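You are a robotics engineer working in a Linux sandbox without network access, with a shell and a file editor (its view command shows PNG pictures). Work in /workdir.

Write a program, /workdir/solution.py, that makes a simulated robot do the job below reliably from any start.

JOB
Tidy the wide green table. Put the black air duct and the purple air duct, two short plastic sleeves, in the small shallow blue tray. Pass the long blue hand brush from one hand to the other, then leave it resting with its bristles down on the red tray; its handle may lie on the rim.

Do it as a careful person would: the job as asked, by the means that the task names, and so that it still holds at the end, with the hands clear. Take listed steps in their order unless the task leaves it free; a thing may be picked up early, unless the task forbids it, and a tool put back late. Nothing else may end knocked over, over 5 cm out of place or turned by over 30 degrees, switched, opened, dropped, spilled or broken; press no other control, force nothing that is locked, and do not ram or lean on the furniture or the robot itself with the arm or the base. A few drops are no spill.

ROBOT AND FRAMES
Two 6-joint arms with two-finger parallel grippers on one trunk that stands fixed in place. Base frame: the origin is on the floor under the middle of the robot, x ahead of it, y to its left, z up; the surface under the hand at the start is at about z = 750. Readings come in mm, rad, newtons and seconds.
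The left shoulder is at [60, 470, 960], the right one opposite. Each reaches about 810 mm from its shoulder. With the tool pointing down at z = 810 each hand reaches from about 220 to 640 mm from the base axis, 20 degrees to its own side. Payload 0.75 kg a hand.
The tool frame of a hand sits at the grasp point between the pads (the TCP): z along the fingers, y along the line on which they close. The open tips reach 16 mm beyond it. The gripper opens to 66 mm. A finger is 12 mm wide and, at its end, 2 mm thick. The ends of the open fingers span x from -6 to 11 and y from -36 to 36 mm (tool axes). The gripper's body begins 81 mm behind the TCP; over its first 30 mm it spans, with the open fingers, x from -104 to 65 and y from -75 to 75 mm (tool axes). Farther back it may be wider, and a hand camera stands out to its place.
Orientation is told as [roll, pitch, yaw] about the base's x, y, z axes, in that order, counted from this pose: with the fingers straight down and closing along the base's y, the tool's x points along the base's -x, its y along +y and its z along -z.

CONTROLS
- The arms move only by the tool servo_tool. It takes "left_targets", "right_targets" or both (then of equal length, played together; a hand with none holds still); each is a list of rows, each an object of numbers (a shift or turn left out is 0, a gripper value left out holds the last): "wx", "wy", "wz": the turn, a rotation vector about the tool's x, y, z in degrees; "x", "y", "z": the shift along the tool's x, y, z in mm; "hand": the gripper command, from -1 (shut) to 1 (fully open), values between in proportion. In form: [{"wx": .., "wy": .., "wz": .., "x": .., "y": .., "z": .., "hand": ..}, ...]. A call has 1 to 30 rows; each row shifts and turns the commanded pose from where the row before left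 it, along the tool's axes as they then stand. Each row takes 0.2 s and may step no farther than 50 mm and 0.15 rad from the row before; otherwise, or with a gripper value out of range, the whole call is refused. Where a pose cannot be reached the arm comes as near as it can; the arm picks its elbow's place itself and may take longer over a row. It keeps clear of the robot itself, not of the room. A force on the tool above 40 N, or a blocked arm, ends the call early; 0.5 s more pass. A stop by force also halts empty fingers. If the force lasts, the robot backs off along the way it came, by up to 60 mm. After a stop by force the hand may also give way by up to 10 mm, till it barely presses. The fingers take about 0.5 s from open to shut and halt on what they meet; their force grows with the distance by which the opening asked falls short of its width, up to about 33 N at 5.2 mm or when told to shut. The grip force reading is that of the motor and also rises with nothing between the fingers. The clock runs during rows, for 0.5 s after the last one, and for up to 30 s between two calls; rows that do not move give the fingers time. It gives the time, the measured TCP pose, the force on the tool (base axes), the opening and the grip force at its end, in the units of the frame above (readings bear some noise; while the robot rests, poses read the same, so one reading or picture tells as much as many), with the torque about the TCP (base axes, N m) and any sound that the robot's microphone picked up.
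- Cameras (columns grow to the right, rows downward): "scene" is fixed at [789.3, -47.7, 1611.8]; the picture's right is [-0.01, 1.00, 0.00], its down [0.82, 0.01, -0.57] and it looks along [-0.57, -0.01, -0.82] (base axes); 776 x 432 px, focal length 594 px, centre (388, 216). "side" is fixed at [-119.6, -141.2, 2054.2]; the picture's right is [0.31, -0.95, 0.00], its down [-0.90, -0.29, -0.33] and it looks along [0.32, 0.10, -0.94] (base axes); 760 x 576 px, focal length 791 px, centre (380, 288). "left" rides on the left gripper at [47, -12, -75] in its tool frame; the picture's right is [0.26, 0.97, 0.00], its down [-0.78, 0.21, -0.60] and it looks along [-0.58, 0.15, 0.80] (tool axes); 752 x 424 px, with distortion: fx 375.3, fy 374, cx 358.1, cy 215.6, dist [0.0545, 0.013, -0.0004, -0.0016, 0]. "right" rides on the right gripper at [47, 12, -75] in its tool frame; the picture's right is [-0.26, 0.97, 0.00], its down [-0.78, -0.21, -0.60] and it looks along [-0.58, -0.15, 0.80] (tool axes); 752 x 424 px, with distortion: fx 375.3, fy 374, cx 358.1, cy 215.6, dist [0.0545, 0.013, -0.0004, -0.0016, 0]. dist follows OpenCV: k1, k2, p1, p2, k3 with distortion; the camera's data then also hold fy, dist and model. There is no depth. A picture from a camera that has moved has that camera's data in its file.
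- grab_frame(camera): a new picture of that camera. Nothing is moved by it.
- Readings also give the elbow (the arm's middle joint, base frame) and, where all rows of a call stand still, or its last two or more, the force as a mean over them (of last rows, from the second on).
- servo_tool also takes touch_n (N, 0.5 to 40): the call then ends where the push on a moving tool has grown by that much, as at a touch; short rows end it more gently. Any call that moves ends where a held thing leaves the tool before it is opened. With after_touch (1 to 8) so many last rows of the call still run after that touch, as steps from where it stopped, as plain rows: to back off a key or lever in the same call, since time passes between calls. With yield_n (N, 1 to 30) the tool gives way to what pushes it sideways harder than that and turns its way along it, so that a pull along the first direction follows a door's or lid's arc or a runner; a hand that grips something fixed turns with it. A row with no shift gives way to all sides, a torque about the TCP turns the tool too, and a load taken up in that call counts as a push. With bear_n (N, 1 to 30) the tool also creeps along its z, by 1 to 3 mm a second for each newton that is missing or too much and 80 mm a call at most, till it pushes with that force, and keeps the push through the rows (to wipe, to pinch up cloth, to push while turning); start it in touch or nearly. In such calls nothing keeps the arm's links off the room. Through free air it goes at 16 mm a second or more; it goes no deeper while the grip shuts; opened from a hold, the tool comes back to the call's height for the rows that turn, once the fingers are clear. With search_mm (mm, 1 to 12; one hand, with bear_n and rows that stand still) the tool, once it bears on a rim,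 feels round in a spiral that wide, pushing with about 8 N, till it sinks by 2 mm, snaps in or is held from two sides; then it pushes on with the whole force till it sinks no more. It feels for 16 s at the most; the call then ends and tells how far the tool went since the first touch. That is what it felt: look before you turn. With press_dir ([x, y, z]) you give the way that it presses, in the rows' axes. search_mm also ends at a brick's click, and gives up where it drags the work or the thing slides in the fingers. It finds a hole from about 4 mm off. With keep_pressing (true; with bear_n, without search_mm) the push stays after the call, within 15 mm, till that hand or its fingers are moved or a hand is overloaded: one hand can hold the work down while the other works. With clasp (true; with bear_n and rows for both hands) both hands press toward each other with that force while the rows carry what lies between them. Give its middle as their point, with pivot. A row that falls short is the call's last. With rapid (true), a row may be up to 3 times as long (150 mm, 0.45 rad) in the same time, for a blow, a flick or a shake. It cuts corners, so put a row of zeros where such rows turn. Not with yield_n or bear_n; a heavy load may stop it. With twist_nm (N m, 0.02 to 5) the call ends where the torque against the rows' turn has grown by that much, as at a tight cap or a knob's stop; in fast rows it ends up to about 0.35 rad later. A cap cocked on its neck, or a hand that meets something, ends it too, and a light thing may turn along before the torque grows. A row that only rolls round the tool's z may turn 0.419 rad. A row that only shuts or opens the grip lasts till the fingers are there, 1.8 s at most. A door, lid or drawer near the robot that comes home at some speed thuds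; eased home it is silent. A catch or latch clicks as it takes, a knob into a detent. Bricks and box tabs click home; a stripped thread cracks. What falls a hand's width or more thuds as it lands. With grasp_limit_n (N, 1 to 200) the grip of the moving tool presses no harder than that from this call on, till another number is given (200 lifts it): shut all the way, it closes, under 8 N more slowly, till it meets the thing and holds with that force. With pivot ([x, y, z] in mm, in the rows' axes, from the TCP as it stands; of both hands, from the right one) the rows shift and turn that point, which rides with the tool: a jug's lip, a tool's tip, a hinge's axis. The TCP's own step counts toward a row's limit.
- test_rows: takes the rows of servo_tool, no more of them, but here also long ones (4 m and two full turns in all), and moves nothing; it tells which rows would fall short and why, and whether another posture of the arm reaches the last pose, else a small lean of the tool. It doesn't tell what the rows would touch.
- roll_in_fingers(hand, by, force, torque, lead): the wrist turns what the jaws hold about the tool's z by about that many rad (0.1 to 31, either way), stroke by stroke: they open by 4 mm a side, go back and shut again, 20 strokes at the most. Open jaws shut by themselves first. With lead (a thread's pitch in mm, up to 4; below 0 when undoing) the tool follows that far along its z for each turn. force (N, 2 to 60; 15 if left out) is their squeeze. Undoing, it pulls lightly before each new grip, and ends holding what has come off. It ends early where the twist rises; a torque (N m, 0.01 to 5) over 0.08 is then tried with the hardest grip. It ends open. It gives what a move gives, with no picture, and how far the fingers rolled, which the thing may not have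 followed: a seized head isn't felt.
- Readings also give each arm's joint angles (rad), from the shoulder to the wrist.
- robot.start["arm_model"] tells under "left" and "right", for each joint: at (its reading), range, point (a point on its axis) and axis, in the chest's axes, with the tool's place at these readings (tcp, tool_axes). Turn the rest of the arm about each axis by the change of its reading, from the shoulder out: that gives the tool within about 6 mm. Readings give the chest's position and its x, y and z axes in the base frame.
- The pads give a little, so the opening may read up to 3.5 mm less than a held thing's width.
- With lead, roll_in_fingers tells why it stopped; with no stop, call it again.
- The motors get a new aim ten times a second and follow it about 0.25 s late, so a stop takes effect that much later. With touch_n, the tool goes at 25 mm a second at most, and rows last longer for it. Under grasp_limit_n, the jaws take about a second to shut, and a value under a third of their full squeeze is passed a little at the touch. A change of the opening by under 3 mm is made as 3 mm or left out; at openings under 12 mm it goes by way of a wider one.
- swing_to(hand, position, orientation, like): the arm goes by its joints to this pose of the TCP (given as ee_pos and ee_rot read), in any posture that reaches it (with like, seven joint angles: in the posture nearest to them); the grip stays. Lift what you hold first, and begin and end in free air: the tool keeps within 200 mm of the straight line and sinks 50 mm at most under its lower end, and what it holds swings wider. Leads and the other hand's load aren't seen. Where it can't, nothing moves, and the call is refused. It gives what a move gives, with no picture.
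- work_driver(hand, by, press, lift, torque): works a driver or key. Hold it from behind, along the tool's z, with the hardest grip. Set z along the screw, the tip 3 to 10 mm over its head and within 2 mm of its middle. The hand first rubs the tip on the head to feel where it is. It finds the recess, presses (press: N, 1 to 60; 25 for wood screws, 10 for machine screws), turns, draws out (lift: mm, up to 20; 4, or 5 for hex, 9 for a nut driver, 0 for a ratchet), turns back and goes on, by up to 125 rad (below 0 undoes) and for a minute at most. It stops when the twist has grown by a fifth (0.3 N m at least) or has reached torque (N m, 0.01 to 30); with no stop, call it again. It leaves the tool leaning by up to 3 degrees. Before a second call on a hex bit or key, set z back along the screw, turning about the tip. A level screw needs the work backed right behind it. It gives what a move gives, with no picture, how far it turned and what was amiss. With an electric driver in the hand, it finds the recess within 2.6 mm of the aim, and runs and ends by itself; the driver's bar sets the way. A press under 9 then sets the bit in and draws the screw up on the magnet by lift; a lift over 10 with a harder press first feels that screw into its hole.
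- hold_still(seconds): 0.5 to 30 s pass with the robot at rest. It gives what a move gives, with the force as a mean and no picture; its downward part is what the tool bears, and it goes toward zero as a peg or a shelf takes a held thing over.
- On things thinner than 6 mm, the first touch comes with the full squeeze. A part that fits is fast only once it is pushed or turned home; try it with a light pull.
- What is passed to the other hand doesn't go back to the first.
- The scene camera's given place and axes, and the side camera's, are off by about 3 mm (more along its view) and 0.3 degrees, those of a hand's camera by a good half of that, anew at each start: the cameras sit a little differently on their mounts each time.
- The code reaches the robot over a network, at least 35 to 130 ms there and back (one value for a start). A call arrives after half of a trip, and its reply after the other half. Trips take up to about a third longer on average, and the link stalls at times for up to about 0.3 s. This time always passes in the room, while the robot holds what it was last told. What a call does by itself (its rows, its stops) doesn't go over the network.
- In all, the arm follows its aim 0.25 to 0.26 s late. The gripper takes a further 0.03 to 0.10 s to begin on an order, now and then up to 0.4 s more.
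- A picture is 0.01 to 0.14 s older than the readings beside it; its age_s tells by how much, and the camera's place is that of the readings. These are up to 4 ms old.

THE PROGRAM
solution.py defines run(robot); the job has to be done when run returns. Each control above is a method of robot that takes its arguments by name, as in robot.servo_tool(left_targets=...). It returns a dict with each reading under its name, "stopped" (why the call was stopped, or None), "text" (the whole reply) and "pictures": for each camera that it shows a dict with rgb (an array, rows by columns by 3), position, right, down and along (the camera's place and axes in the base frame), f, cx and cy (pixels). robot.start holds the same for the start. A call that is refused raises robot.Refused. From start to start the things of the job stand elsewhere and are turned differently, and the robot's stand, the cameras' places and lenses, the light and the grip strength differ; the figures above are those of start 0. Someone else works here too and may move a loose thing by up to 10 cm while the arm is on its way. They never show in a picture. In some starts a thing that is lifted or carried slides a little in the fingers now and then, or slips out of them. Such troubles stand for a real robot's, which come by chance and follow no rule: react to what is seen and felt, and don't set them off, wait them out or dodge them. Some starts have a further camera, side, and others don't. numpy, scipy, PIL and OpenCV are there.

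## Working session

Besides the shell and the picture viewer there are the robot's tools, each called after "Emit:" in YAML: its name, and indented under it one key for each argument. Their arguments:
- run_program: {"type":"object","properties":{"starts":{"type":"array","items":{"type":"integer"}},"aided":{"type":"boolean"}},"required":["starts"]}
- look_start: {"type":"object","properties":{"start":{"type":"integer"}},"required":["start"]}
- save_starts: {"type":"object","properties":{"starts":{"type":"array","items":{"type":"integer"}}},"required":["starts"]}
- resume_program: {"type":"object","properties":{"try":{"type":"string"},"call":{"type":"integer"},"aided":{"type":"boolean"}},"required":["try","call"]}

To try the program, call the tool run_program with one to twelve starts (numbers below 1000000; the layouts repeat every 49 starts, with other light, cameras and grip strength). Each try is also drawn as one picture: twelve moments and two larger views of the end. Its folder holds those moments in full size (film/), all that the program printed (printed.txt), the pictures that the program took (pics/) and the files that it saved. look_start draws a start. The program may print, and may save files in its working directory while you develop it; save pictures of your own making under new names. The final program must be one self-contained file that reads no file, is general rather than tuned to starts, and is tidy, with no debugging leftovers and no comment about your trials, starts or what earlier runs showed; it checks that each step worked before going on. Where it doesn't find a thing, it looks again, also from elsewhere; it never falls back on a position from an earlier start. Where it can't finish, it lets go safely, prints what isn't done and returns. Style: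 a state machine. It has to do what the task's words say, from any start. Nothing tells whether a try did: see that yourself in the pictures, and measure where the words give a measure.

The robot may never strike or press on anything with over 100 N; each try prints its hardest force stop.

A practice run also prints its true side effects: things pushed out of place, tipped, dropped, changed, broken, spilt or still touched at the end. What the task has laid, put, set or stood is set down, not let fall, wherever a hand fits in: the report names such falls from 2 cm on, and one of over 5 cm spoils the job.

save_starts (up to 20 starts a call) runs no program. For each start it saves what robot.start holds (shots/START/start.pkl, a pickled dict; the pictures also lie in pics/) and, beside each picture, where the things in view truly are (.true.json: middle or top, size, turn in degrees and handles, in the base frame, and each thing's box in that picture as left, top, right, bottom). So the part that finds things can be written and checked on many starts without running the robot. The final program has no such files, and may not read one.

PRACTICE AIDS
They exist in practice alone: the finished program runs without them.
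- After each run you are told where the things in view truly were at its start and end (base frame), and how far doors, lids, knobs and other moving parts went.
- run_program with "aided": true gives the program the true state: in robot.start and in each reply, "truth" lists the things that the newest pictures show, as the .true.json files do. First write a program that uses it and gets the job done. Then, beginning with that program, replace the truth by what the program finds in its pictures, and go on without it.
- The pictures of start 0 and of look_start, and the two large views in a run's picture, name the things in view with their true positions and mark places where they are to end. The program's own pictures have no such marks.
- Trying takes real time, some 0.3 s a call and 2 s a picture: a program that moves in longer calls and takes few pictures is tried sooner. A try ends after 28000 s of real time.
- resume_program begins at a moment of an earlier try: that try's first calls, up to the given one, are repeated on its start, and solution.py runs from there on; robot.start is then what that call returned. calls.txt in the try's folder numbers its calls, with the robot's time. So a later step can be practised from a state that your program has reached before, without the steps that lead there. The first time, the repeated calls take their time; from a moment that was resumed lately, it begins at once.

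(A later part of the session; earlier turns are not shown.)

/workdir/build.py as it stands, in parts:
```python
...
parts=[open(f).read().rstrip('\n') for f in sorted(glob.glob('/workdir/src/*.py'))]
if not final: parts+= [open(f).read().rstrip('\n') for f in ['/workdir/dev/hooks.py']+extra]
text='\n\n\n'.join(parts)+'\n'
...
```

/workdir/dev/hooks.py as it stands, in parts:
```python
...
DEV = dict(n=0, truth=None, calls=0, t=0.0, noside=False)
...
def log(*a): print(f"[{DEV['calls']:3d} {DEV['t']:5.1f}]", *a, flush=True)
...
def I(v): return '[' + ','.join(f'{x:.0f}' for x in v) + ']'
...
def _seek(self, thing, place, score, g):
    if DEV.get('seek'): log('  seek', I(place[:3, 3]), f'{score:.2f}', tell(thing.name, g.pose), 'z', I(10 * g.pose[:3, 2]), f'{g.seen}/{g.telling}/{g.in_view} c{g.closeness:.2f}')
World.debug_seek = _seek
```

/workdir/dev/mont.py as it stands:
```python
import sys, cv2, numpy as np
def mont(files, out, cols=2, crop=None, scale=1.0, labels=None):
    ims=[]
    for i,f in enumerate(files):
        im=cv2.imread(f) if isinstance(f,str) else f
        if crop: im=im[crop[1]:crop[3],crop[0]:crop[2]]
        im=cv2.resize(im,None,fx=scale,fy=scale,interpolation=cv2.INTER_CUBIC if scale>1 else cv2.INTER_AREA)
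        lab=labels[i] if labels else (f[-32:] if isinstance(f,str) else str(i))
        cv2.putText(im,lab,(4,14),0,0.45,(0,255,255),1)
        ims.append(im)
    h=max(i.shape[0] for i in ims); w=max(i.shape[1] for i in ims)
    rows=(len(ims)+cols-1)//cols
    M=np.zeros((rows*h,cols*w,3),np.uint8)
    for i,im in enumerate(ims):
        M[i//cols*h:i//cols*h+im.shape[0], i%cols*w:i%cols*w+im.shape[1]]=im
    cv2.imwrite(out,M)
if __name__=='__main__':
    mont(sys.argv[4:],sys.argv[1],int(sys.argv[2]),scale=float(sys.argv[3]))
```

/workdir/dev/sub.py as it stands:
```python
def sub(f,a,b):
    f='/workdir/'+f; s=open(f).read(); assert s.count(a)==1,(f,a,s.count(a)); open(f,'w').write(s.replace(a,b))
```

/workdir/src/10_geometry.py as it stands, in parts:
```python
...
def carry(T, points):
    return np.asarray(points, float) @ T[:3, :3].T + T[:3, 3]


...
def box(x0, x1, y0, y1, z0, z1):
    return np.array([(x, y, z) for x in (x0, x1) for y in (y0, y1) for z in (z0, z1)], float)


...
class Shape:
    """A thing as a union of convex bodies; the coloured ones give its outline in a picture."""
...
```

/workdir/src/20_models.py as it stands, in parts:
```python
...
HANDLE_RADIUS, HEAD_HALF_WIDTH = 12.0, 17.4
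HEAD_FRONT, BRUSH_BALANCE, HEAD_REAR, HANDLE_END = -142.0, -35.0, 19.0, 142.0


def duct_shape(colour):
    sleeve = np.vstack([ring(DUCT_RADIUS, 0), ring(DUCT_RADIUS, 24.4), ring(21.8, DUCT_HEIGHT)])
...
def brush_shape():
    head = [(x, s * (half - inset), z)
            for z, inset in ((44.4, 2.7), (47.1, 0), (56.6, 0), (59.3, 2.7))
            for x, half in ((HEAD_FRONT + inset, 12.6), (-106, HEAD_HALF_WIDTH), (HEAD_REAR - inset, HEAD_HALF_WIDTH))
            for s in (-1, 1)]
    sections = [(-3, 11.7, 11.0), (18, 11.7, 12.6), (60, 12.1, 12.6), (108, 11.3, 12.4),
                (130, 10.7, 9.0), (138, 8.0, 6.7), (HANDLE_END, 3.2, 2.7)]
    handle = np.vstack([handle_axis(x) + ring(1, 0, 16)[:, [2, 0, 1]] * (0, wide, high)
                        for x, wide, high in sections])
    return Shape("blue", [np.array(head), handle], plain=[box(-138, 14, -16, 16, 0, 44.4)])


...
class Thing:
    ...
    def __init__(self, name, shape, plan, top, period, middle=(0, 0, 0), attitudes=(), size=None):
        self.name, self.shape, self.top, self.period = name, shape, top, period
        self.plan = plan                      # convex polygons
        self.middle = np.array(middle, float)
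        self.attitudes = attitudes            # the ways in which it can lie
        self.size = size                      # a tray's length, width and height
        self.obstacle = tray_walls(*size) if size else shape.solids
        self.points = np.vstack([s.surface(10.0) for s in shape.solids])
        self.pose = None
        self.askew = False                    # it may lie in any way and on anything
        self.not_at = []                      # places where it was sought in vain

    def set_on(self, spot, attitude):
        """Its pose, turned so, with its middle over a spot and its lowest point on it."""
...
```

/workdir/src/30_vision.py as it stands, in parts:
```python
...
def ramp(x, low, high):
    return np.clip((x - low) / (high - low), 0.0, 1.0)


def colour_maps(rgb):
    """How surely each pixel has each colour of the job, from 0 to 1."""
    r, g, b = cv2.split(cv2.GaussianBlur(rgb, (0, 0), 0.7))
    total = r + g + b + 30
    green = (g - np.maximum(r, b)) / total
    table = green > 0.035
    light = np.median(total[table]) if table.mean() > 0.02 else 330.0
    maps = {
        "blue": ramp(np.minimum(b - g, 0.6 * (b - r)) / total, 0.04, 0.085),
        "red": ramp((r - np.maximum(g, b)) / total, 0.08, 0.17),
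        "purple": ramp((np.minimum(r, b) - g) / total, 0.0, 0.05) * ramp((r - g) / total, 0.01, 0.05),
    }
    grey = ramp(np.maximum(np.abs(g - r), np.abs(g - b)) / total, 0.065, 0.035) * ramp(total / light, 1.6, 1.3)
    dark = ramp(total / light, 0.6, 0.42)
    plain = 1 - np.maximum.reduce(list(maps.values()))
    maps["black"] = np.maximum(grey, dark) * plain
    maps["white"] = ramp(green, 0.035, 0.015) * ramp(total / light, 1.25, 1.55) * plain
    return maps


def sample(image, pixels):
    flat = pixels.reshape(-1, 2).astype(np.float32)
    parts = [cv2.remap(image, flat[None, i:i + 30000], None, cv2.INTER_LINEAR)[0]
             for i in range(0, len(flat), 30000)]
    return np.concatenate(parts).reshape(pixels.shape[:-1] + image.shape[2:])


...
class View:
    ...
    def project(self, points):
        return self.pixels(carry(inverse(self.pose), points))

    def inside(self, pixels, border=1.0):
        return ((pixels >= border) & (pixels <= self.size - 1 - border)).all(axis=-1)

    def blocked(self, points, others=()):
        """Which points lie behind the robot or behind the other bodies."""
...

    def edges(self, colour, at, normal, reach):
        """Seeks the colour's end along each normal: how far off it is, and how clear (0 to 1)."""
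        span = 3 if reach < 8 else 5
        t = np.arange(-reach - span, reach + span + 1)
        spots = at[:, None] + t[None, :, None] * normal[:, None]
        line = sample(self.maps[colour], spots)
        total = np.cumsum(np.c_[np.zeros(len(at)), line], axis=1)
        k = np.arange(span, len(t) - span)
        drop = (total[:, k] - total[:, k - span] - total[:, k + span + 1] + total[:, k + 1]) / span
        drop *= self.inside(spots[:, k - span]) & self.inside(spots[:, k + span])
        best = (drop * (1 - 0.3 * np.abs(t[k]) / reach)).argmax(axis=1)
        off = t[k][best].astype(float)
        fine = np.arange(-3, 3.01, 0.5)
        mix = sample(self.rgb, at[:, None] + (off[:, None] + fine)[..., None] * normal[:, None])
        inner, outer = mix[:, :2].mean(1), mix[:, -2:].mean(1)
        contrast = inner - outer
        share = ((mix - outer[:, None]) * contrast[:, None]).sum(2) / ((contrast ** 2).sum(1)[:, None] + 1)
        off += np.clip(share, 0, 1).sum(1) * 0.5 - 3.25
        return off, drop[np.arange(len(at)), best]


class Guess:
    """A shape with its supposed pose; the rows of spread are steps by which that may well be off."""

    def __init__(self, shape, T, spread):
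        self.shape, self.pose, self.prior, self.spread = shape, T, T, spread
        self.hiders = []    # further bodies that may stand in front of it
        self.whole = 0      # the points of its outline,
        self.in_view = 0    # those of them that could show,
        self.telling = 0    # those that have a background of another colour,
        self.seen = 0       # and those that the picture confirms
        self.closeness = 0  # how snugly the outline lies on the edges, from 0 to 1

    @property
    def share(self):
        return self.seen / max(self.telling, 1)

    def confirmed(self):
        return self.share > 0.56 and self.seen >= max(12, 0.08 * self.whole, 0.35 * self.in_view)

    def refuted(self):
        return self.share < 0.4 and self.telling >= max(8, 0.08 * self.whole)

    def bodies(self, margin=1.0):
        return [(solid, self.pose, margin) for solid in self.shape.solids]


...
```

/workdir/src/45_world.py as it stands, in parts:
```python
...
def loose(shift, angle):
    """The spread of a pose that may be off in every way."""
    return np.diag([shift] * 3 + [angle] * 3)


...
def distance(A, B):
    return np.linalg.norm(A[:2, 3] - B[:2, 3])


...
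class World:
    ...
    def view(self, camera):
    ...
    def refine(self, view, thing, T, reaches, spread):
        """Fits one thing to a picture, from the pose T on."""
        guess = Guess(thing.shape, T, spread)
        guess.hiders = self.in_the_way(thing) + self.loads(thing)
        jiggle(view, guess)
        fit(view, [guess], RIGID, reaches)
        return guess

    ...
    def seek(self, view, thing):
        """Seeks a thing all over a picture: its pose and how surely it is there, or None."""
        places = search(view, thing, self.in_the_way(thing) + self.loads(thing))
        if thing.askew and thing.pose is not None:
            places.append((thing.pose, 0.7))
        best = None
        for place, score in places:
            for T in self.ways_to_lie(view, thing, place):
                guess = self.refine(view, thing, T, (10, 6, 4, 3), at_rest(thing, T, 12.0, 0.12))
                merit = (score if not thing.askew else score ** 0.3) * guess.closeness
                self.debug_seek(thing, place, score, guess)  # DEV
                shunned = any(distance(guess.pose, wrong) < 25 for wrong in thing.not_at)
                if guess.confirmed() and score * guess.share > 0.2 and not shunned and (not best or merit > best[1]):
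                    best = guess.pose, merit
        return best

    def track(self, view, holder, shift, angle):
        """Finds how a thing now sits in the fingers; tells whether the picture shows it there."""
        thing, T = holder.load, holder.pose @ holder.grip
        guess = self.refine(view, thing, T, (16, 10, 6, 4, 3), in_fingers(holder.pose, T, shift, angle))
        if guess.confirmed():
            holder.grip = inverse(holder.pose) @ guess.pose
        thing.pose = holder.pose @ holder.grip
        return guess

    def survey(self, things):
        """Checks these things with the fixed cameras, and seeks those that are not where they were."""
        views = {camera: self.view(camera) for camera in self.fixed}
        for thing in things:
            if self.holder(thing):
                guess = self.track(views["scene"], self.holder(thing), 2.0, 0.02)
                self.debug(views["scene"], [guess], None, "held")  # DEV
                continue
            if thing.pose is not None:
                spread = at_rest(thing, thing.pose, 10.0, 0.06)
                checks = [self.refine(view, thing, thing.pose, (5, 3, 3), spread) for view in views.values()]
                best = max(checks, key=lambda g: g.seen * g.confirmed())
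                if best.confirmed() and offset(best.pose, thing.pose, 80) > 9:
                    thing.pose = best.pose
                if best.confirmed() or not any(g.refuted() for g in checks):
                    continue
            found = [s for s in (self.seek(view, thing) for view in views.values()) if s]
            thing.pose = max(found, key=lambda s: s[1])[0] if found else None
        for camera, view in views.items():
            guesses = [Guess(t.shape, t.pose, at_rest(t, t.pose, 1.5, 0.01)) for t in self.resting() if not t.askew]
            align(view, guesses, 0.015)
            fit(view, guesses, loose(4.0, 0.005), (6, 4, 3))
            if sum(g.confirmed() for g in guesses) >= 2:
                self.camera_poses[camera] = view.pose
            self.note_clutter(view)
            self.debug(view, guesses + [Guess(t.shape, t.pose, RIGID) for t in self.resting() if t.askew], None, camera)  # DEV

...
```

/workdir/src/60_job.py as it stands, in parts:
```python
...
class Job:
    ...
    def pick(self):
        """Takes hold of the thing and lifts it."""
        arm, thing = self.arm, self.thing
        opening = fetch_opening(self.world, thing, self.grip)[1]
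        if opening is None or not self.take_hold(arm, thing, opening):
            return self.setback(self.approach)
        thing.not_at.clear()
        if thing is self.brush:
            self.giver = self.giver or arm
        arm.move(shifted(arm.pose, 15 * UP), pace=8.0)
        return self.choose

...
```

Emit:
run_program:
  starts: [16,17,18,19]
  aided: true

```text
start 16: the program ran to its end; ended at 553 s after 280 calls; force stops 3, the hardest at 42 N; side effects: brush does not stay where it was left; picture: runs/019_start16/film.png
truly, at the start (base frame, mm): air duct middle [309.0, 189.0, 763.0], turned -167.0 degrees; blue tray middle [426.0, 205.0, 764.0], turned 97.0 degrees; air duct middle [433.0, 21.0, 763.0], turned 35.0 degrees; hand brush middle [325.0, -134.0, 789.0], turned -88.0 degrees; red reject tray middle [475.0, -200.0, 785.0], turned -90.0 degrees; fan power button middle [576.0, 195.0, 773.0], slid to -0.0 (shut 0.0, open 2.0); battery cell middle [595.0, 147.0, 768.0], turned -90.0 degrees; fan housing middle [595.0, 190.0, 774.0], turned -90.0 degrees; cell spring middle [595.0, 113.0, 763.0], slid to 1.3 (shut 0.0, open 3.0); motor lead middle [624.0, 261.0, 789.0]; fan power button middle [570.0, -65.0, 773.0], slid to -0.0 (shut 0.0, open 2.0); air duct middle [670.0, 150.0, 763.0], turned -90.0 degrees; fan housing middle [589.0, -70.0, 774.0], turned -95.0 degrees; impeller middle [672.0, 255.0, 789.0], turned -90.0 degrees; handle cover middle [598.0, 336.0, 760.0], turned -6.0 degrees; handle cover middle [601.0, 336.0, 754.0], turned -3.0 degrees
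truly, at the end (base frame, mm): air duct middle [419.0, 170.0, 767.0], turned -129.0 degrees; blue tray middle [424.0, 206.0, 764.0], turned 98.0 degrees; air duct middle [418.0, 233.0, 767.0], turned 74.0 degrees; hand brush middle [482.0, -139.0, 813.0], turned -81.0 degrees; red reject tray middle [484.0, -197.0, 785.0], turned -86.0 degrees; fan power button middle [584.0, -353.0, 773.0], slid to -0.0 (shut 0.0, open 2.0); handle cover middle [599.0, -395.0, 781.0], turned -96.0 degrees; trim ring middle [608.0, -307.0, 816.0], turned -96.0 degrees; air duct middle [608.0, -305.0, 799.0], turned -96.0 degrees; impeller middle [608.0, -305.0, 797.0], turned -96.0 degrees; hand fan middle [603.0, -359.0, 774.0], turned -96.0 degrees; handle cover middle [598.0, 336.0, 760.0], turned -6.0 degrees; handle cover middle [604.0, 338.0, 757.0], turned 7.0 degrees; handle cover middle [601.0, 336.0, 754.0], turned -3.0 degrees; fan housing middle [595.0, 190.0, 774.0], turned -90.0 degrees; fan power button middle [675.0, -356.0, 773.0], slid to -0.0 (shut 0.0, open 2.0)
truly, parts that move: fan power button slides from 0 (shut) to 2 (open) mm: -0 at the start, -0 to -0 on the way, -0 at the end; cell spring slides from 0 (shut) to 3 (open) mm: 1.3 at the start, -0 to 1.3 on the way, -0 at the end; motor shaft turns from 0 (shut) to 360 (open) degrees: 0 at the start, 0 to 0 on the way, 0 at the end
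surv appr pick stow reco stow veri appr surv appr surv appr pick stow veri appr surv appr surv appr surv appr pick stow veri appr pick stow reco surv stud appr pick appr pick reco surv appr pick stow veri appr pick pres(l49r38N) take lay(r-56f20F) reco surv stud appr reco surv appr pick reco surv appr surv appr sear stud appr surv appr surv appr chec
[ 15  20.8] STOP dropping black duct stow [386,175,814]
[124 250.5] STOP dropping purple duct stow [419,192,819]
[151 304.4] STOP servo_tool stopped in row 2 (left hand): the force on the tool passed its limit at 40 N (the readings are from after the stop); the commanded pose is now the measured one | time_s: 30
[221 393.1] STOP dropping brush lay [448,-124,892]
[235 431.1] STOP servo_tool stopped in row 4 (right hand): the force on the tool passed its limit at 40 N (the readings are from after the stop); the commanded pose is now the measured one | time_s: 4
Not done: brush

start 17: the program ran to its end; ended at 286 s after 185 calls; force stops 0; side effects: none; picture: runs/019_start17/film.png
truly, at the start (base frame, mm): air duct middle [266.0, 59.0, 763.0], turned 28.0 degrees; blue tray middle [340.0, 215.0, 764.0], turned 23.0 degrees; air duct middle [441.0, 60.0, 763.0], turned -71.0 degrees; hand brush middle [267.0, -244.0, 789.0], turned 96.0 degrees; red reject tray middle [425.0, -200.0, 785.0], turned -90.0 degrees; fan power button middle [520.0, -64.0, 773.0], slid to -0.0 (shut 0.0, open 2.0); fan housing middle [539.0, -70.0, 774.0], turned -95.0 degrees; trim ring middle [550.0, -308.0, 816.0], turned -90.0 degrees; air duct middle [550.0, -306.0, 799.0], turned -90.0 degrees; impeller middle [550.0, -306.0, 797.0], turned -90.0 degrees; impeller middle [605.0, -160.0, 757.0], turned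 -90.0 degrees; motor shaft middle [622.0, -5.0, 780.0], turned to 0.0 degrees (shut 0.0, open 360.0); hand fan middle [550.0, -360.0, 774.0], turned -90.0 degrees; motor core middle [622.0, -5.0, 764.0], turned -90.0 degrees; air duct middle [642.0, -85.0, 763.0], turned -90.0 degrees; trim ring middle [645.0, -308.0, 816.0], turned -90.0 degrees
truly, at the end (base frame, mm): air duct middle [363.0, 226.0, 767.0], turned 68.0 degrees; blue tray middle [340.0, 215.0, 764.0], turned 23.0 degrees; air duct middle [310.0, 202.0, 767.0], turned -165.0 degrees; hand brush middle [404.0, -164.0, 802.0], turned -75.0 degrees; red reject tray middle [425.0, -200.0, 785.0], turned -90.0 degrees; trim ring middle [550.0, -308.0, 816.0], turned -90.0 degrees; fan power button middle [531.0, -356.0, 773.0], slid to -0.0 (shut 0.0, open 2.0); handle cover middle [550.0, -397.0, 781.0], turned -90.0 degrees; air duct middle [550.0, -306.0, 799.0], turned -90.0 degrees; impeller middle [550.0, -306.0, 797.0], turned -90.0 degrees; hand fan middle [550.0, -360.0, 774.0], turned -90.0 degrees; handle cover middle [548.0, 336.0, 760.0], turned -6.0 degrees; handle cover middle [554.0, 338.0, 757.0], turned 7.0 degrees; handle cover middle [551.0, 336.0, 754.0], turned -3.0 degrees; fan power button middle [625.0, -356.0, 773.0], slid to -0.0 (shut 0.0, open 2.0); fan housing middle [545.0, 191.0, 774.0], turned -90.0 degrees
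truly, parts that move: fan power button slides from 0 (shut) to 2 (open) mm: -0 at the start, -0 to -0 on the way, -0 at the end; motor shaft turns from 0 (shut) to 360 (open) degrees: 0 at the start, 0 to 0 on the way, 0 at the end; cell spring slides from 0 (shut) to 3 (open) mm: 1.3 at the start, 1.3 to 1.3 on the way, 1.3 at the end
surv appr pick stow reco surv stud appr pick stow veri appr pick stow reco surv stud appr pick stow veri appr pick pres(r-56f10F) reco surv stud appr pick pres(r-56f10F) take lay(l55r43N) veri chec
[ 16  20.4] STOP dropping black duct stow [276,78,816]
[ 71 102.7] STOP dropping purple duct stow [396,105,816]
[122 188.9] STOP dropping brush present [331,-141,903]
The job is done.

start 18: the program ran to its end; ended at 466 s after 247 calls; force stops 0; side effects: reject tray was pushed out of place; picture: runs/019_start18/film.png
truly, at the start (base frame, mm): air duct middle [342.0, 52.0, 763.0], turned -168.0 degrees; blue tray middle [328.0, 220.0, 764.0], turned -169.0 degrees; air duct middle [420.0, 63.0, 763.0], turned -12.0 degrees; hand brush middle [286.0, -151.0, 789.0], turned -98.0 degrees; red reject tray middle [425.0, -200.0, 785.0], turned -90.0 degrees; fan power button middle [526.0, 195.0, 773.0], slid to -0.0 (shut 0.0, open 2.0); fan power button middle [520.0, -64.0, 773.0], slid to -0.0 (shut 0.0, open 2.0); battery cell middle [545.0, 147.0, 768.0], turned -90.0 degrees; cell spring middle [533.0, -146.0, 764.0], slid to -0.0 (shut 0.0, open 3.0); fan housing middle [545.0, 191.0, 774.0], turned -90.0 degrees; fan housing middle [539.0, -70.0, 774.0], turned -95.0 degrees; trim ring middle [550.0, -308.0, 816.0], turned -90.0 degrees; motor lead middle [573.0, 261.0, 789.0]; air duct middle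 [550.0, -306.0, 799.0], turned -90.0 degrees; impeller middle [550.0, -306.0, 797.0], turned -90.0 degrees
truly, at the end (base frame, mm): air duct middle [296.0, 212.0, 767.0], turned 131.0 degrees; blue tray middle [328.0, 220.0, 764.0], turned -169.0 degrees; air duct middle [359.0, 224.0, 767.0], turned -14.0 degrees; hand brush middle [436.0, -57.0, 809.0], turned -55.0 degrees; red reject tray middle [465.0, -155.0, 785.0], turned -102.0 degrees; trim ring middle [551.0, -308.0, 816.0], turned -90.0 degrees; fan power button middle [531.0, -356.0, 774.0], slid to -0.0 (shut 0.0, open 2.0); air duct middle [551.0, -306.0, 799.0], turned -90.0 degrees; impeller middle [551.0, -306.0, 797.0], turned -90.0 degrees; handle cover middle [550.0, -397.0, 782.0], turned -90.0 degrees; hand fan middle [551.0, -360.0, 774.0], turned -90.0 degrees; handle cover middle [548.0, 336.0, 760.0], turned -6.0 degrees; handle cover middle [554.0, 338.0, 757.0], turned 7.0 degrees; handle cover middle [548.0, 338.0, 751.0], turned 4.0 degrees; handle cover middle [551.0, 336.0, 754.0], turned -3.0 degrees; motor lead middle [573.0, 261.0, 789.0]
truly, parts that move: fan power button slides from 0 (shut) to 2 (open) mm: -0 at the start, -0 to -0 on the way, -0 at the end; cell spring slides from 0 (shut) to 3 (open) mm: -0 at the start, -0 to 1.3 on the way, -0 at the end; motor shaft turns from 0 (shut) to 360 (open) degrees: 0 at the start, 0 to 0 on the way, 0 at the end
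surv appr pick stow reco surv stud appr pick stow veri appr pick stow reco surv stud appr pick stow veri appr pick pres(l41r30N) reco surv stud appr surv appr surv appr surv appr surv appr pick appr pick appr pick appr pick pres(l58r43Nr-88) take pres(l-55f20N) take pres(l-55f20N) take pres(l-55f20N) take pres(l-55f20N) take pres(l-55f20N) take put_ chec
[ 18  25.3] STOP dropping black duct stow [349,115,818]
[ 70 107.8] STOP dropping purple duct stow [406,124,817]
[125 186.0] STOP dropping brush present [345,-58,947]
Not done: brush

start 19: the program ran to its end; ended at 289 s after 190 calls; force stops 0; side effects: none; picture: runs/019_start19/film.png
truly, at the start (base frame, mm): air duct middle [347.0, 0.0, 763.0], turned 102.0 degrees; blue tray middle [386.0, 233.0, 764.0], turned 179.0 degrees; air duct middle [454.0, -5.0, 763.0], turned -6.0 degrees; hand brush middle [275.0, -262.0, 789.0], turned -87.0 degrees; red reject tray middle [425.0, -250.0, 785.0], turned -90.0 degrees; trim ring middle [550.0, -359.0, 816.0], turned -90.0 degrees; air duct middle [550.0, -356.0, 799.0], turned -90.0 degrees; impeller middle [550.0, -356.0, 797.0], turned -90.0 degrees; cell spring middle [533.0, -196.0, 764.0], slid to -0.0 (shut 0.0, open 3.0); fan power button middle [531.0, -406.0, 773.0], slid to -0.0 (shut 0.0, open 2.0); hand fan middle [550.0, -411.0, 774.0], turned -90.0 degrees; handle cover middle [550.0, -447.0, 781.0], turned -90.0 degrees; fan housing middle [539.0, -120.0, 774.0], turned -95.0 degrees; trim ring middle [645.0, -358.0, 816.0], turned -90.0 degrees; impeller middle [605.0, -210.0, 757.0], turned -90.0 degrees; air duct middle [645.0, -356.0, 799.0], turned -90.0 degrees
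truly, at the end (base frame, mm): air duct middle [423.0, 233.0, 767.0], turned 77.0 degrees; blue tray middle [389.0, 233.0, 764.0], turned 179.0 degrees; air duct middle [360.0, 232.0, 767.0], turned -53.0 degrees; hand brush middle [379.0, -182.0, 805.0], turned -64.0 degrees; red reject tray middle [419.0, -251.0, 785.0], turned -88.0 degrees; trim ring middle [550.0, -359.0, 816.0], turned -90.0 degrees; air duct middle [550.0, -356.0, 799.0], turned -90.0 degrees; fan power button middle [531.0, -406.0, 773.0], slid to -0.0 (shut 0.0, open 2.0); impeller middle [550.0, -356.0, 797.0], turned -90.0 degrees; handle cover middle [550.0, -447.0, 781.0], turned -90.0 degrees; hand fan middle [550.0, -411.0, 774.0], turned -90.0 degrees; handle cover middle [548.0, 286.0, 760.0], turned -6.0 degrees; handle cover middle [554.0, 288.0, 757.0], turned 7.0 degrees; handle cover middle [548.0, 288.0, 751.0], turned 4.0 degrees; trim ring middle [645.0, -358.0, 816.0], turned -90.0 degrees; fan power button middle [625.0, -406.0, 773.0], slid to -0.0 (shut 0.0, open 2.0)
truly, parts that move: cell spring slides from 0 (shut) to 3 (open) mm: -0 at the start, -0 to 1.3 on the way, -0 at the end; fan power button slides from 0 (shut) to 2 (open) mm: -0 at the start, -0 to -0 on the way, -0 at the end; motor shaft turns from 0 (shut) to 360 (open) degrees: 0 at the start, 0 to 0 on the way, 0 at the end
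surv appr pick stow reco surv stud appr pick stow veri appr pick stow reco surv stud appr pick stow veri appr pick pres(r-56f10F) take lay(l55r43N) reco surv stud appr pick lay(l55r43N) veri chec
[ 15  22.0] STOP dropping black duct stow [381,130,816]
[ 66 101.8] STOP dropping purple duct stow [361,215,815]
[141 219.1] STOP dropping brush lay [376,-58,914]
The job is done.
```

```bash
cd /workdir; grep -v -E "route|choose" runs/019_start16/log.txt | sed -n '/STOP dropping black/,$p' | sed -E 's/(rede)\[[^ ]* ?//g; s/ open .*//' | cut -c1-150 | sed -n '1,32p'; echo ...; grep -v -E "route|choose" runs/019_start16/log.txt | sed -n '/STOP dropping brush/,$p' | sed -E 's/(blue|pure|blake)\[[^ ]* ?//g; s/ open .*//' | cut -c1-150 | head -30
```

```text
[ 15  20.8] STOP dropping black duct stow [386,175,814]
[ 18  24.9] == recover black duct left l0
[ 20  27.6] == stow black duct left l0
[ 23  31.6] pic 7 scene blue[-2,-1,-0]83/84 brue[-3,0,-0]p-0r-0(p0t0)139/144 pure[-2,-3,-0]32/37
[ 23  31.6] pic 8 side blue[-2,-1,-0]31/32 brue[-2,0,-0]p0r-0(p0t0)151/163 pure[-2,-2,-0]38/38
[ 24  31.6] pic 9  l[421,241,814]sk[-2,-6,-3][-1,-0,1] blue[-3,-3,-0]15/15 blake[-3,-4,-0]t1(1)26/28
[ 28  38.6] == verify black duct left l0
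[ 30  39.6] pic 10  l[402,220,900]sk[-2,-6,-2][-1,-0,1] blue[-3,-3,-0]47/47
[ 33  46.5] pic 11  l[420,246,893]sk[-2,-5,-2][-1,-0,1] blue[-3,-4,-0]47/47 blake[-154,-80,9]t90(0)26/31
[ 33  46.5] == approach black duct left l0
[ 33  46.5] plans left:0.6 l90;
[ 36  62.2] pic 12  l[264,176,883]sk[-5,-5,-2][-2,0,1] blue[-2,-4,-0]22/26 brue[-2,-2,0]p0r0(p0t0)67/67 pure[-2,-1,-0]47/48 blake[-154,-80,9]t90(0)0/5
[ 36  62.2] == survey black duct left l90
[ 38  62.2] pic 13 scene blue[-1,-4,-0]91/94 brue[-3,-1,0]p0r-0(p0t0)143/143 pure[-2,-2,-0]33/37 blake[-158,-43,-30]t117(7)0/0?
[ 38  62.2] pic 14 side blue[-2,-2,-0]84/84 brue[-2,-2,0]p0r0(p0t0)163/164 pure[-2,-2,-0]38/38 blake[-158,-43,-30]t117(7)0/0?
[ 38  62.2] == approach black duct left l90
[ 38  62.2] plans left:inf None;
[ 38  62.2] plans left:inf None;
[ 38  62.2] plans right:51.6 l165;
[ 41  86.2] pic 15  r[449,-244,869]sk[6,2,8][-3,-1,1] brue[-2,-2,0]p0r0(p0t0)5/7?
[ 41  86.2] == survey black duct right l165
[ 43  86.2] pic 16 scene blue[-2,-4,-0]42/43 brue[-3,-1,0]p0r-0(p0t0)79/88 blake[0,-2,-0]0/0?
[ 43  86.2] pic 17 side blue[-2,-1,-0]84/84 brue[-2,-3,0]p0r0(p0t0)115/117 pure[-2,-2,-0]38/38 blake[0,-2,-0]0/0?
[ 43  86.2] == approach black duct right l165
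[ 43  86.2] plans left:5.9 l0;
[ 46 106.5] pic 18  l[413,222,877]sk[-2,-5,-2][-1,-0,1] blue[-3,-3,-0]45/45 blake[-3,-3,-1]22/26
[ 46 106.5] == pick black duct left l0
[ 49 109.4] pic 19  l[418,235,815]sk[-2,-5,-3][-1,-1,1] blue[-3,-3,-0]32/32 blake[-4,-3,-1]28/31
[ 51 110.9] pic 20  l[419,236,803]sk[-2,-5,-3][-1,-0,1] blue[-3,-3,-0]33/33 blake[-4,-3,-0]t1(0)29/31
[ 53 112.5] pic 21  l[419,235,778]sk[-2,-5,-2][-1,-0,1] blue[-3,-3,-0]25/25 blake[-4,-3,0]t2(0)30/33
[ 55 115.6] == stow black duct left l0
[ 60 118.9] pic 22 scene blue[-3,-2,0]84/84 brue[-3,-1,0]p0r-0(p0t0)147/150 pure[-2,-3,-0]35/37
...
[221 393.1] STOP dropping brush lay [448,-124,892]
[224 396.9] == recover brush right -56f20F
[228 404.6] == survey brush right -56f20F
[230 404.6] pic 82 scene rede[-2,-1,0]184/195 brue[-1,2,4]p29r4(p32t31)0/0?
[230 404.6] pic 83 side rede[-2,-1,0]152/159 brue[-1,2,4]p29r4(p32t31)0/0?
[230 404.6] == study brush right -56f20F
[233 416.1] pic 84  r[375,-129,1061]sk[3,-1,-1][-3,-2,1] rede[-0,-1,0]92/94 brue[12,-12,-36]p-25r-91(p31t31)51/59
[233 416.1] == approach brush right -56f20F
[233 416.1] plans right:52.1 43r30Nr72;
[233 416.1] plans right:46.3 41r30Nr45;
[235 431.1] STOP servo_tool stopped in row 4 (right hand): the force on the tool passed its limit at 40 N (the readings are from after the stop); the 
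[235 431.1] == recover brush right 41r30Nr45
[239 439.9] == survey brush right 41r30Nr45
[241 439.9] pic 85 scene rede[-2,-2,0]149/159 brue[-26,-12,-26]p-23r-86(p27t27)0/0?
[241 439.9] pic 86 side rede[-2,-2,0]152/158 brue[-26,-12,-26]p-23r-86(p27t27)0/0?
[241 439.9] == approach brush right 41r30Nr45
[241 439.9] plans right:26.8 41r30Nr45;
[243 445.9] pic 87  r[516,-207,888]sk[-5,-4,-3][-3,-0,3] rede[-2,1,0]10/14? brue[-23,-11,-23]p-27r-81(p27t27)43/71
[243 445.9] == pick brush right 41r30Nr45
[245 448.9] lag right [18,43,14,-7,-3,29] [18,30,14,-7,-3,8] [1,1,1,1,-1,-1]
[246 449.7] lag right [26,52,10,-22,6,38] [26,30,10,-22,6,30] [1,1,1,-1,1,1]
[247 450.8] lag right [27,45,1,-18,-8,26] [27,30,1,-18,-8,26] [1,1,-1,-1,-1,1]
[248 451.8] STOP servo_tool stopped in row 1 (right hand): the force on the tool passed its limit at 42 N (the readings are from after the stop); the 
[248 451.8] == recover brush right 41r30Nr45
[253 461.7] == survey brush right 41r30Nr45
[255 461.7] pic 88 scene rede[0,-3,0]145/159 brue[-25,16,-18]p-25r-79(p27t27)0/0?
[255 461.7] pic 89 side rede[0,-2,0]148/159 brue[-25,16,-18]p-25r-79(p27t27)0/0?
[255 461.7] == approach brush right 41r30Nr45
[255 461.7] plans right:22.6 41r30Nr45;
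[257 470.5] pic 90  r[492,-161,876]sk[-6,-6,-5][-3,-0,4] rede[1,-2,0]4/8? brue[-21,14,-15]p-29r-75(p27t27)41/88?
```

View /workdir/runs/019_start16/film.png

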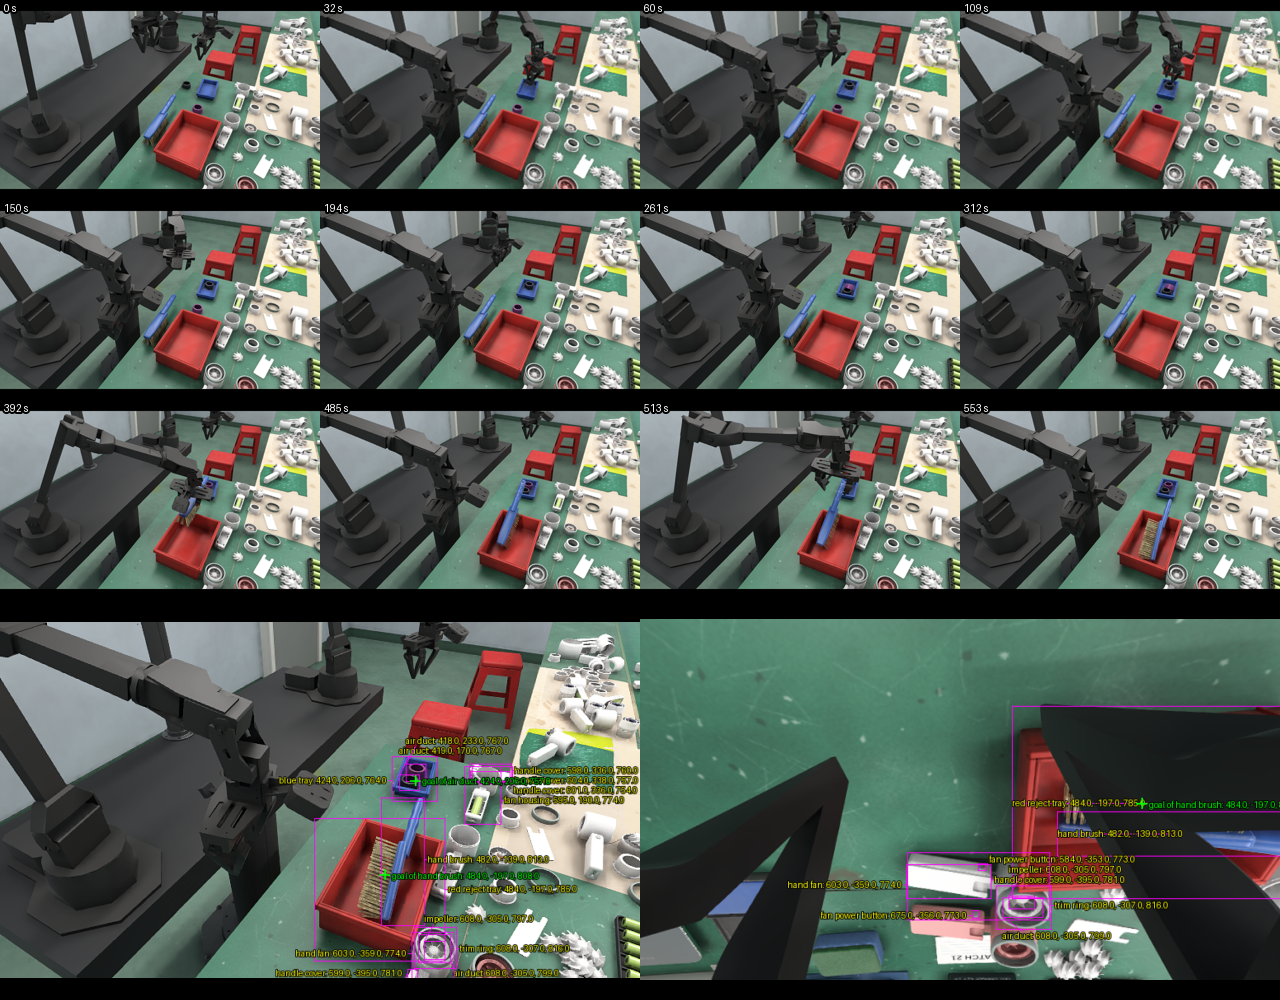

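```bash
cd /workdir; d=runs/019_start16; python3 dev/mont.py /tmp/m.png 2 0.8 $d/dbg_010.jpg $d/dbg_011.jpg $d/dbg_084.jpg $d/dbg_082.jpg; grep -n "blake\[" runs/01[6-8]*/log.txt | grep -c .; for f in runs/01[6-8]*/log.txt; do grep -A3 "== verify" $f | grep pic | grep -o -E "(blake|pure|brue)\[[^ ]*" | sed -E 's/.*\]//; s/^[pt].*\)//' | tr '\n' ' '; echo; done | head -24
```

```text
366
99/100 14/14 
95/95 
48/48 29/29 13/13 87/87 
16/16 93/93 
113/119 
122/123 
21/21 15/15 133/134 
22/22 15/15 13/13 135/136 
14/14 123/127 
31/31 5/5? 13/13 85/87 
12/12 85/87 
24/24 14/14 150/151 17/17 12/12 87/87 
15/15 122/122 
13/13 122/124 
20/20 15/15 139/141 
117/137 13/13 83/84 
13/13 17/17 8/8? 96/96 
38/39 48/48 10/10? 86/86 
27/27 101/103 
41/41 78/78 
```

View /tmp/m.png

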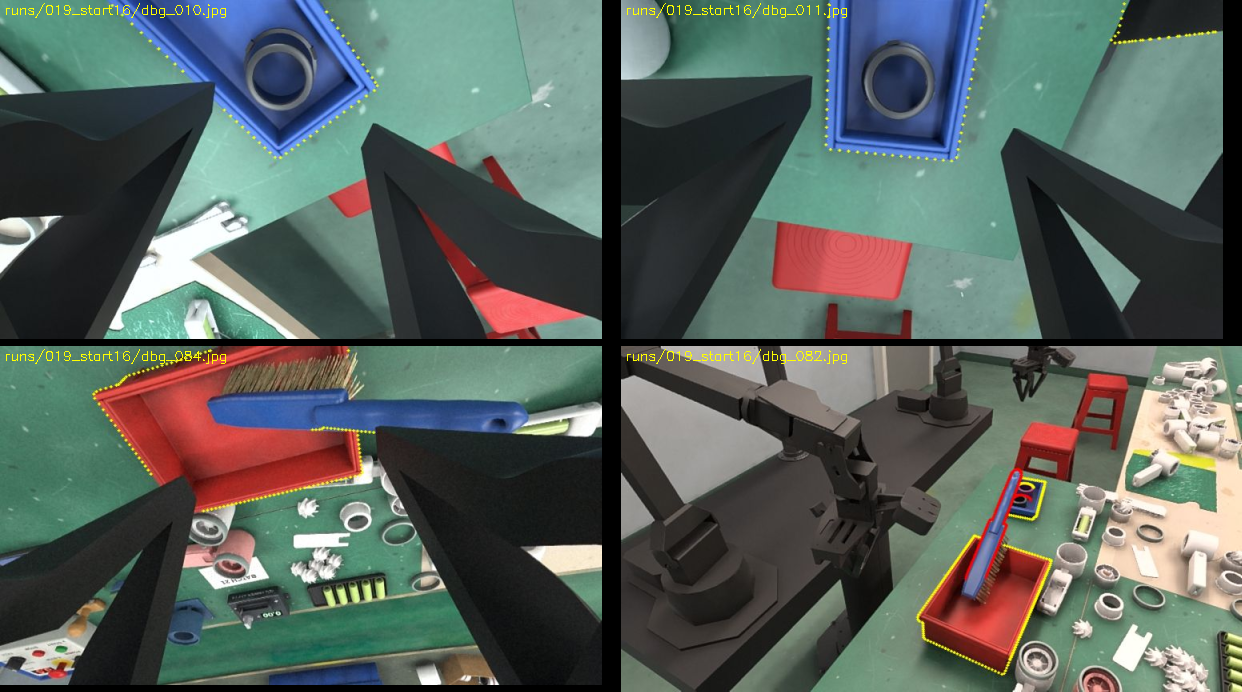

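```bash
cd /workdir; cat > /tmp/p4.py <<'EOF'
import sys,re; sys.path.insert(0,'/workdir/dev')
from sub import sub
sub('src/30_vision.py', '''    """A shape with its supposed pose; the rows of spread are steps by which that may well be off."""

    def __init__(self, shape, T, spread):
        self.shape, self.pose, self.prior, self.spread = shape, T, T, spread
''', '''    """A thing's supposed pose; the rows of spread are steps by which that may well be off."""

    def __init__(self, thing, T, spread):
        self.shape, self.solids = thing.shape, thing.obstacle
        self.pose, self.prior, self.spread = T, T, spread
''')
sub('src/30_vision.py', "for solid in self.shape.solids]", "for solid in self.solids]")
s=open('/workdir/src/45_world.py').read()
s=re.sub(r'Guess\((\w+)\.shape,', r'Guess(\1,', s)
open('/workdir/src/45_world.py','w').write(s)
sub('src/20_models.py', '''        self.not_at = []                      # places where it was sought in vain
''', '''        self.not_at = []                      # places where it was sought in vain
        self.witnesses = []                   # the fixed cameras' pictures of it since it fell
''')
sub('src/45_world.py', '''                merit = (score if not thing.askew else score ** 0.3) * guess.closeness
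                self.debug_seek(thing, place, score, guess)  # DEV
                shunned = any(distance(guess.pose, wrong) < 25 for wrong in thing.not_at)
                if guess.confirmed() and score * guess.share > 0.2 and not shunned and (not best or merit > best[1]):
                    best = guess.pose, merit
        return best
''', '''                shunned = any(distance(guess.pose, wrong) < 25 for wrong in thing.not_at)
                if guess.confirmed() and score * guess.share > 0.2 and not shunned:
                    merit = score ** (0.3 if thing.askew else 1) * self.credit(view, thing, guess)
                    self.debug_seek(thing, place, merit, guess)  # DEV
                    best = (guess.pose, merit) if not best or merit > best[1] else best
        return best

    def credit(self, view, thing, guess):
        """How far to trust a find: by its outline, by the thing's last place and by the other pictures of it."""
        credit = guess.closeness * min(1.0, 2 * guess.in_view / guess.whole)
        if thing.pose is not None:
            credit /= 1 + (distance(guess.pose, thing.pose) / 120) ** 2
        if thing.askew and thing.period:
            credit *= 0.3 + view.straw(guess)
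        for witness in thing.witnesses:
            if witness is not view:
                check = self.refine(witness, thing, guess.pose, (4, 3), loose(2.5, 0.01))
                credit *= 0.2 + (check.closeness if check.telling > 0.2 * check.whole else 0.4)
        return credit
''')
sub('src/45_world.py', '''            found = [s for s in (self.seek(view, thing) for view in views.values()) if s]
''', '''            thing.witnesses = list(views.values()) * thing.askew
            found = [s for s in (self.seek(view, thing) for view in views.values()) if s]
''')
sub('src/60_job.py', '''        thing.not_at.clear()
        if thing''', '''        thing.not_at, thing.witnesses = [], []
        if thing''')
sub('src/30_vision.py', '''    grey = ramp(''', '''    straw = ramp((g - b) / total, 0.015, 0.04) * ramp((r - g) / total, -0.015, 0.01) * (1 - maps["red"])
    grey = ramp(''')
sub('src/30_vision.py', '''    return maps
''', '''    return {**maps, "straw": straw}
''')
sub('src/30_vision.py', '''    def edges(self, colour''', '''    def straw(self, guess):
        """How much of what a guess at the brush leaves bare of its bristles has their colour."""
        points = carry(guess.pose, BRISTLE_POINTS)
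        at = self.project(points)
        bare = self.inside(at) & ~self.blocked(points, guess.hiders + guess.bodies()[:-1])
        return (sample(self.maps["straw"], at)[bare].sum() + 4) / (bare.sum() + 8)

    def edges(self, colour''')
sub('src/20_models.py', '''    return Shape("blue", [np.array(head), handle], plain=[box(-138, 14, -16, 16, 0, 44.4)])
''', '''    return Shape("blue", [np.array(head), handle], plain=[BRISTLES])
''')
sub('src/20_models.py', '''HEAD_FRONT, BRUSH_BALANCE, HEAD_REAR, HANDLE_END = -142.0, -35.0, 19.0, 142.0
''', '''HEAD_FRONT, BRUSH_BALANCE, HEAD_REAR, HANDLE_END = -142.0, -35.0, 19.0, 142.0
BRISTLES = box(-138, 14, -16, 16, 0, 44.4)
BRISTLE_POINTS = np.array(list(product(range(-130, 10, 8), (-10, 0, 10), (6, 16, 26, 36))), float)
''')
sub('dev/hooks.py', "log('  seek', I(place[:3, 3]), f'{score:.2f}'", "log('  seek', I(place[:3, 3]), f'm{score:.3f}'")
EOF
python3 /tmp/p4.py; echo "DEV['seek']=True" > /tmp/cfg2.py; python3 build.py /tmp/cfg2.py; grep -v -E "route|choose" runs/019_start18/log.txt | sed -n '/STOP dropping brush/,$p' | sed -E 's/(blue|pure|blake)\[[^ ]* ?//g; s/ open .*//;s/sk\[[^ ]*//' | cut -c1-130 | grep -v "side" | sed -n '1,14p;38,75p'; grep -n -E "^ *(12[5-9]|13[01])\b" runs/019_start18/calls.txt | cut -c1-120;  grep -n -E "^ *(22[1-6])\b" runs/019_start16/calls.txt | cut -c1-120
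```

```text
1954 lines dev
[125 186.0] STOP dropping brush present [345,-58,947]
[128 189.4] == recover brush left -56f30F
[132 196.3] == survey brush left -56f30F
[134 196.3] pic 39 scene rede[0,-46,-0]66/130? brue[16,7,30]p-2r88(p2t82)0/0? 
[134 196.3] == study brush left -56f30F
[137 212.3] pic 41  r[445,-186,1049] rede[1,-44,-0]63/70 brue[-4,28,37]p2r-80(p2t82)36/41
[137 212.3] == approach brush left -56f30F
[137 212.3] plans left:9.4 55r43Nr15;
[137 212.3] plans right:inf None;
[140 229.2] pic 42  l[239,-16,900] rede[1,-44,-0]13/13? brue[-7,24,36]p2r-81(p2t82)9/65?
[140 229.2] == survey brush left 55r43Nr15
[142 229.2] pic 43 scene rede[0,2,-0]153/162 brue[14,7,27]p-2r88(p2t82)0/0? 
[142 229.2] == approach brush left 55r43Nr15
[142 229.2] plans left:23.9 43r30Nr-88;
[164 294.0] == approach brush left 55r43N
[164 294.0] plans left:35.8 55r43N;
[164 294.0] plans right:inf None;
[168 299.0] pic 57  l[419,70,857] rede[3,3,-0]96/97 brue[-3,17,6]p17r93(p1t82)50/80
[168 299.0] == pick brush left 55r43N
[170 300.9] pic 58  l[426,6,831] rede[3,3,-0]57/57 brue[-5,14,7]p16r93(p1t82)48/77
[172 302.7] pic 59  l[416,-7,832] rede[3,7,-0]45/45 brue[-2,19,6]p17r94(p2t82)38/64
[176 306.0] pic 60  l[407,-29,831] rede[4,32,-0]33/33 brue[8,46,7]p17r94(p1t82)3/20?
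[177 308.2] == approach brush left 55r43N
[177 308.2] plans left:51.0 58r43Nr-88;
[177 308.2] plans right:inf None;
[177 308.2] plans left:inf None;
[177 308.2] plans right:inf None;
[180 344.0] pic 61  l[403,31,953] rede[1,32,-0]56/77 brue[-14,44,12]p17r86(p1t82)46/78
[180 344.0] == pick brush left 58r43Nr-88
[182 346.1] pic 62  l[377,-21,882] rede[1,31,-0]43/66 brue[-11,43,15]p17r83(p1t82)26/66?
[183 348.3] == approach brush left 58r43Nr-88
[183 348.3] plans left:29.6 58r43Nr-88;
[183 348.3] plans right:inf None;
[185 351.8] pic 63  l[362,0,968] rede[2,29,-0]66/83 brue[-9,44,16]p18r81(p1t82)68/103
[185 351.8] == pick brush left 58r43Nr-88
[187 353.9] pic 64  l[376,-19,890] rede[1,24,-0]65/66 brue[-15,42,17]p19r79(p1t82)47/65
[189 355.6] pic 65  l[370,-34,876] rede[1,24,-0]59/61 brue[-17,45,14]p16r82(p1t82)36/67?
[191 357.3] pic 66  l[379,-43,854] rede[1,24,-0]42/42 brue[-20,45,15]p19r80(p1t82)27/55?
[193 359.7] == present brush left 58r43Nr-88
[197 368.4] pic 67  l[372,52,914] rede[-52,-0,-0]6/16? brue[-59,32,0]p0r-0(p2t10)4/15?
[199 368.4] pic 68 held brue[-60,36,-1]p0r0(p2t10)14/139?
[199 368.4] pic 69 scene rede[-52,0,-0]11/105? 
[199 368.4] == take_over brush left -55f20N
[201 373.7] pic 71  r[376,-140,988] rede[-52,-0,-0]4/39? brue[-45,35,1]p1r0(p2t10)7/103?
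[202 378.4] == present brush left -55f20N
[206 381.7] pic 72  l[372,50,915] rede[-52,-0,-0]7/17? brue[-62,32,1]p-0r0(p1t11)2/18?
[208 381.7] pic 73 held brue[-62,37,0]p-1r1(p1t11)11/136?
[208 381.7] pic 74 scene rede[-52,0,-0]16/105? 
[208 381.7] == take_over brush left -55f20N
[210 387.1] pic 76  r[375,-153,980] rede[-52,-2,-0]8/36? brue[-26,41,5]p-1r1(p1t11)30/84?
[211 391.8] == present brush left -55f20N
[213 393.1] pic 77  l[372,51,914] rede[-52,-0,-0]8/17? brue[-61,32,1]p0r-0(p1t10)2/18?
125:125 186.0 s servo_tool
126:126 187.0 s servo_tool
127:127 188.2 s hold_still
128:128 189.4 s servo_tool
129:129 191.0 s hold_still
130:130 192.1 s servo_tool
131:131 193.5 s servo_tool
221:221 393.1 s servo_tool
222:222 394.5 s servo_tool
223:223 395.7 s hold_still
224:224 396.9 s servo_tool
225:225 398.5 s hold_still
226:226 399.5 s servo_tool
```

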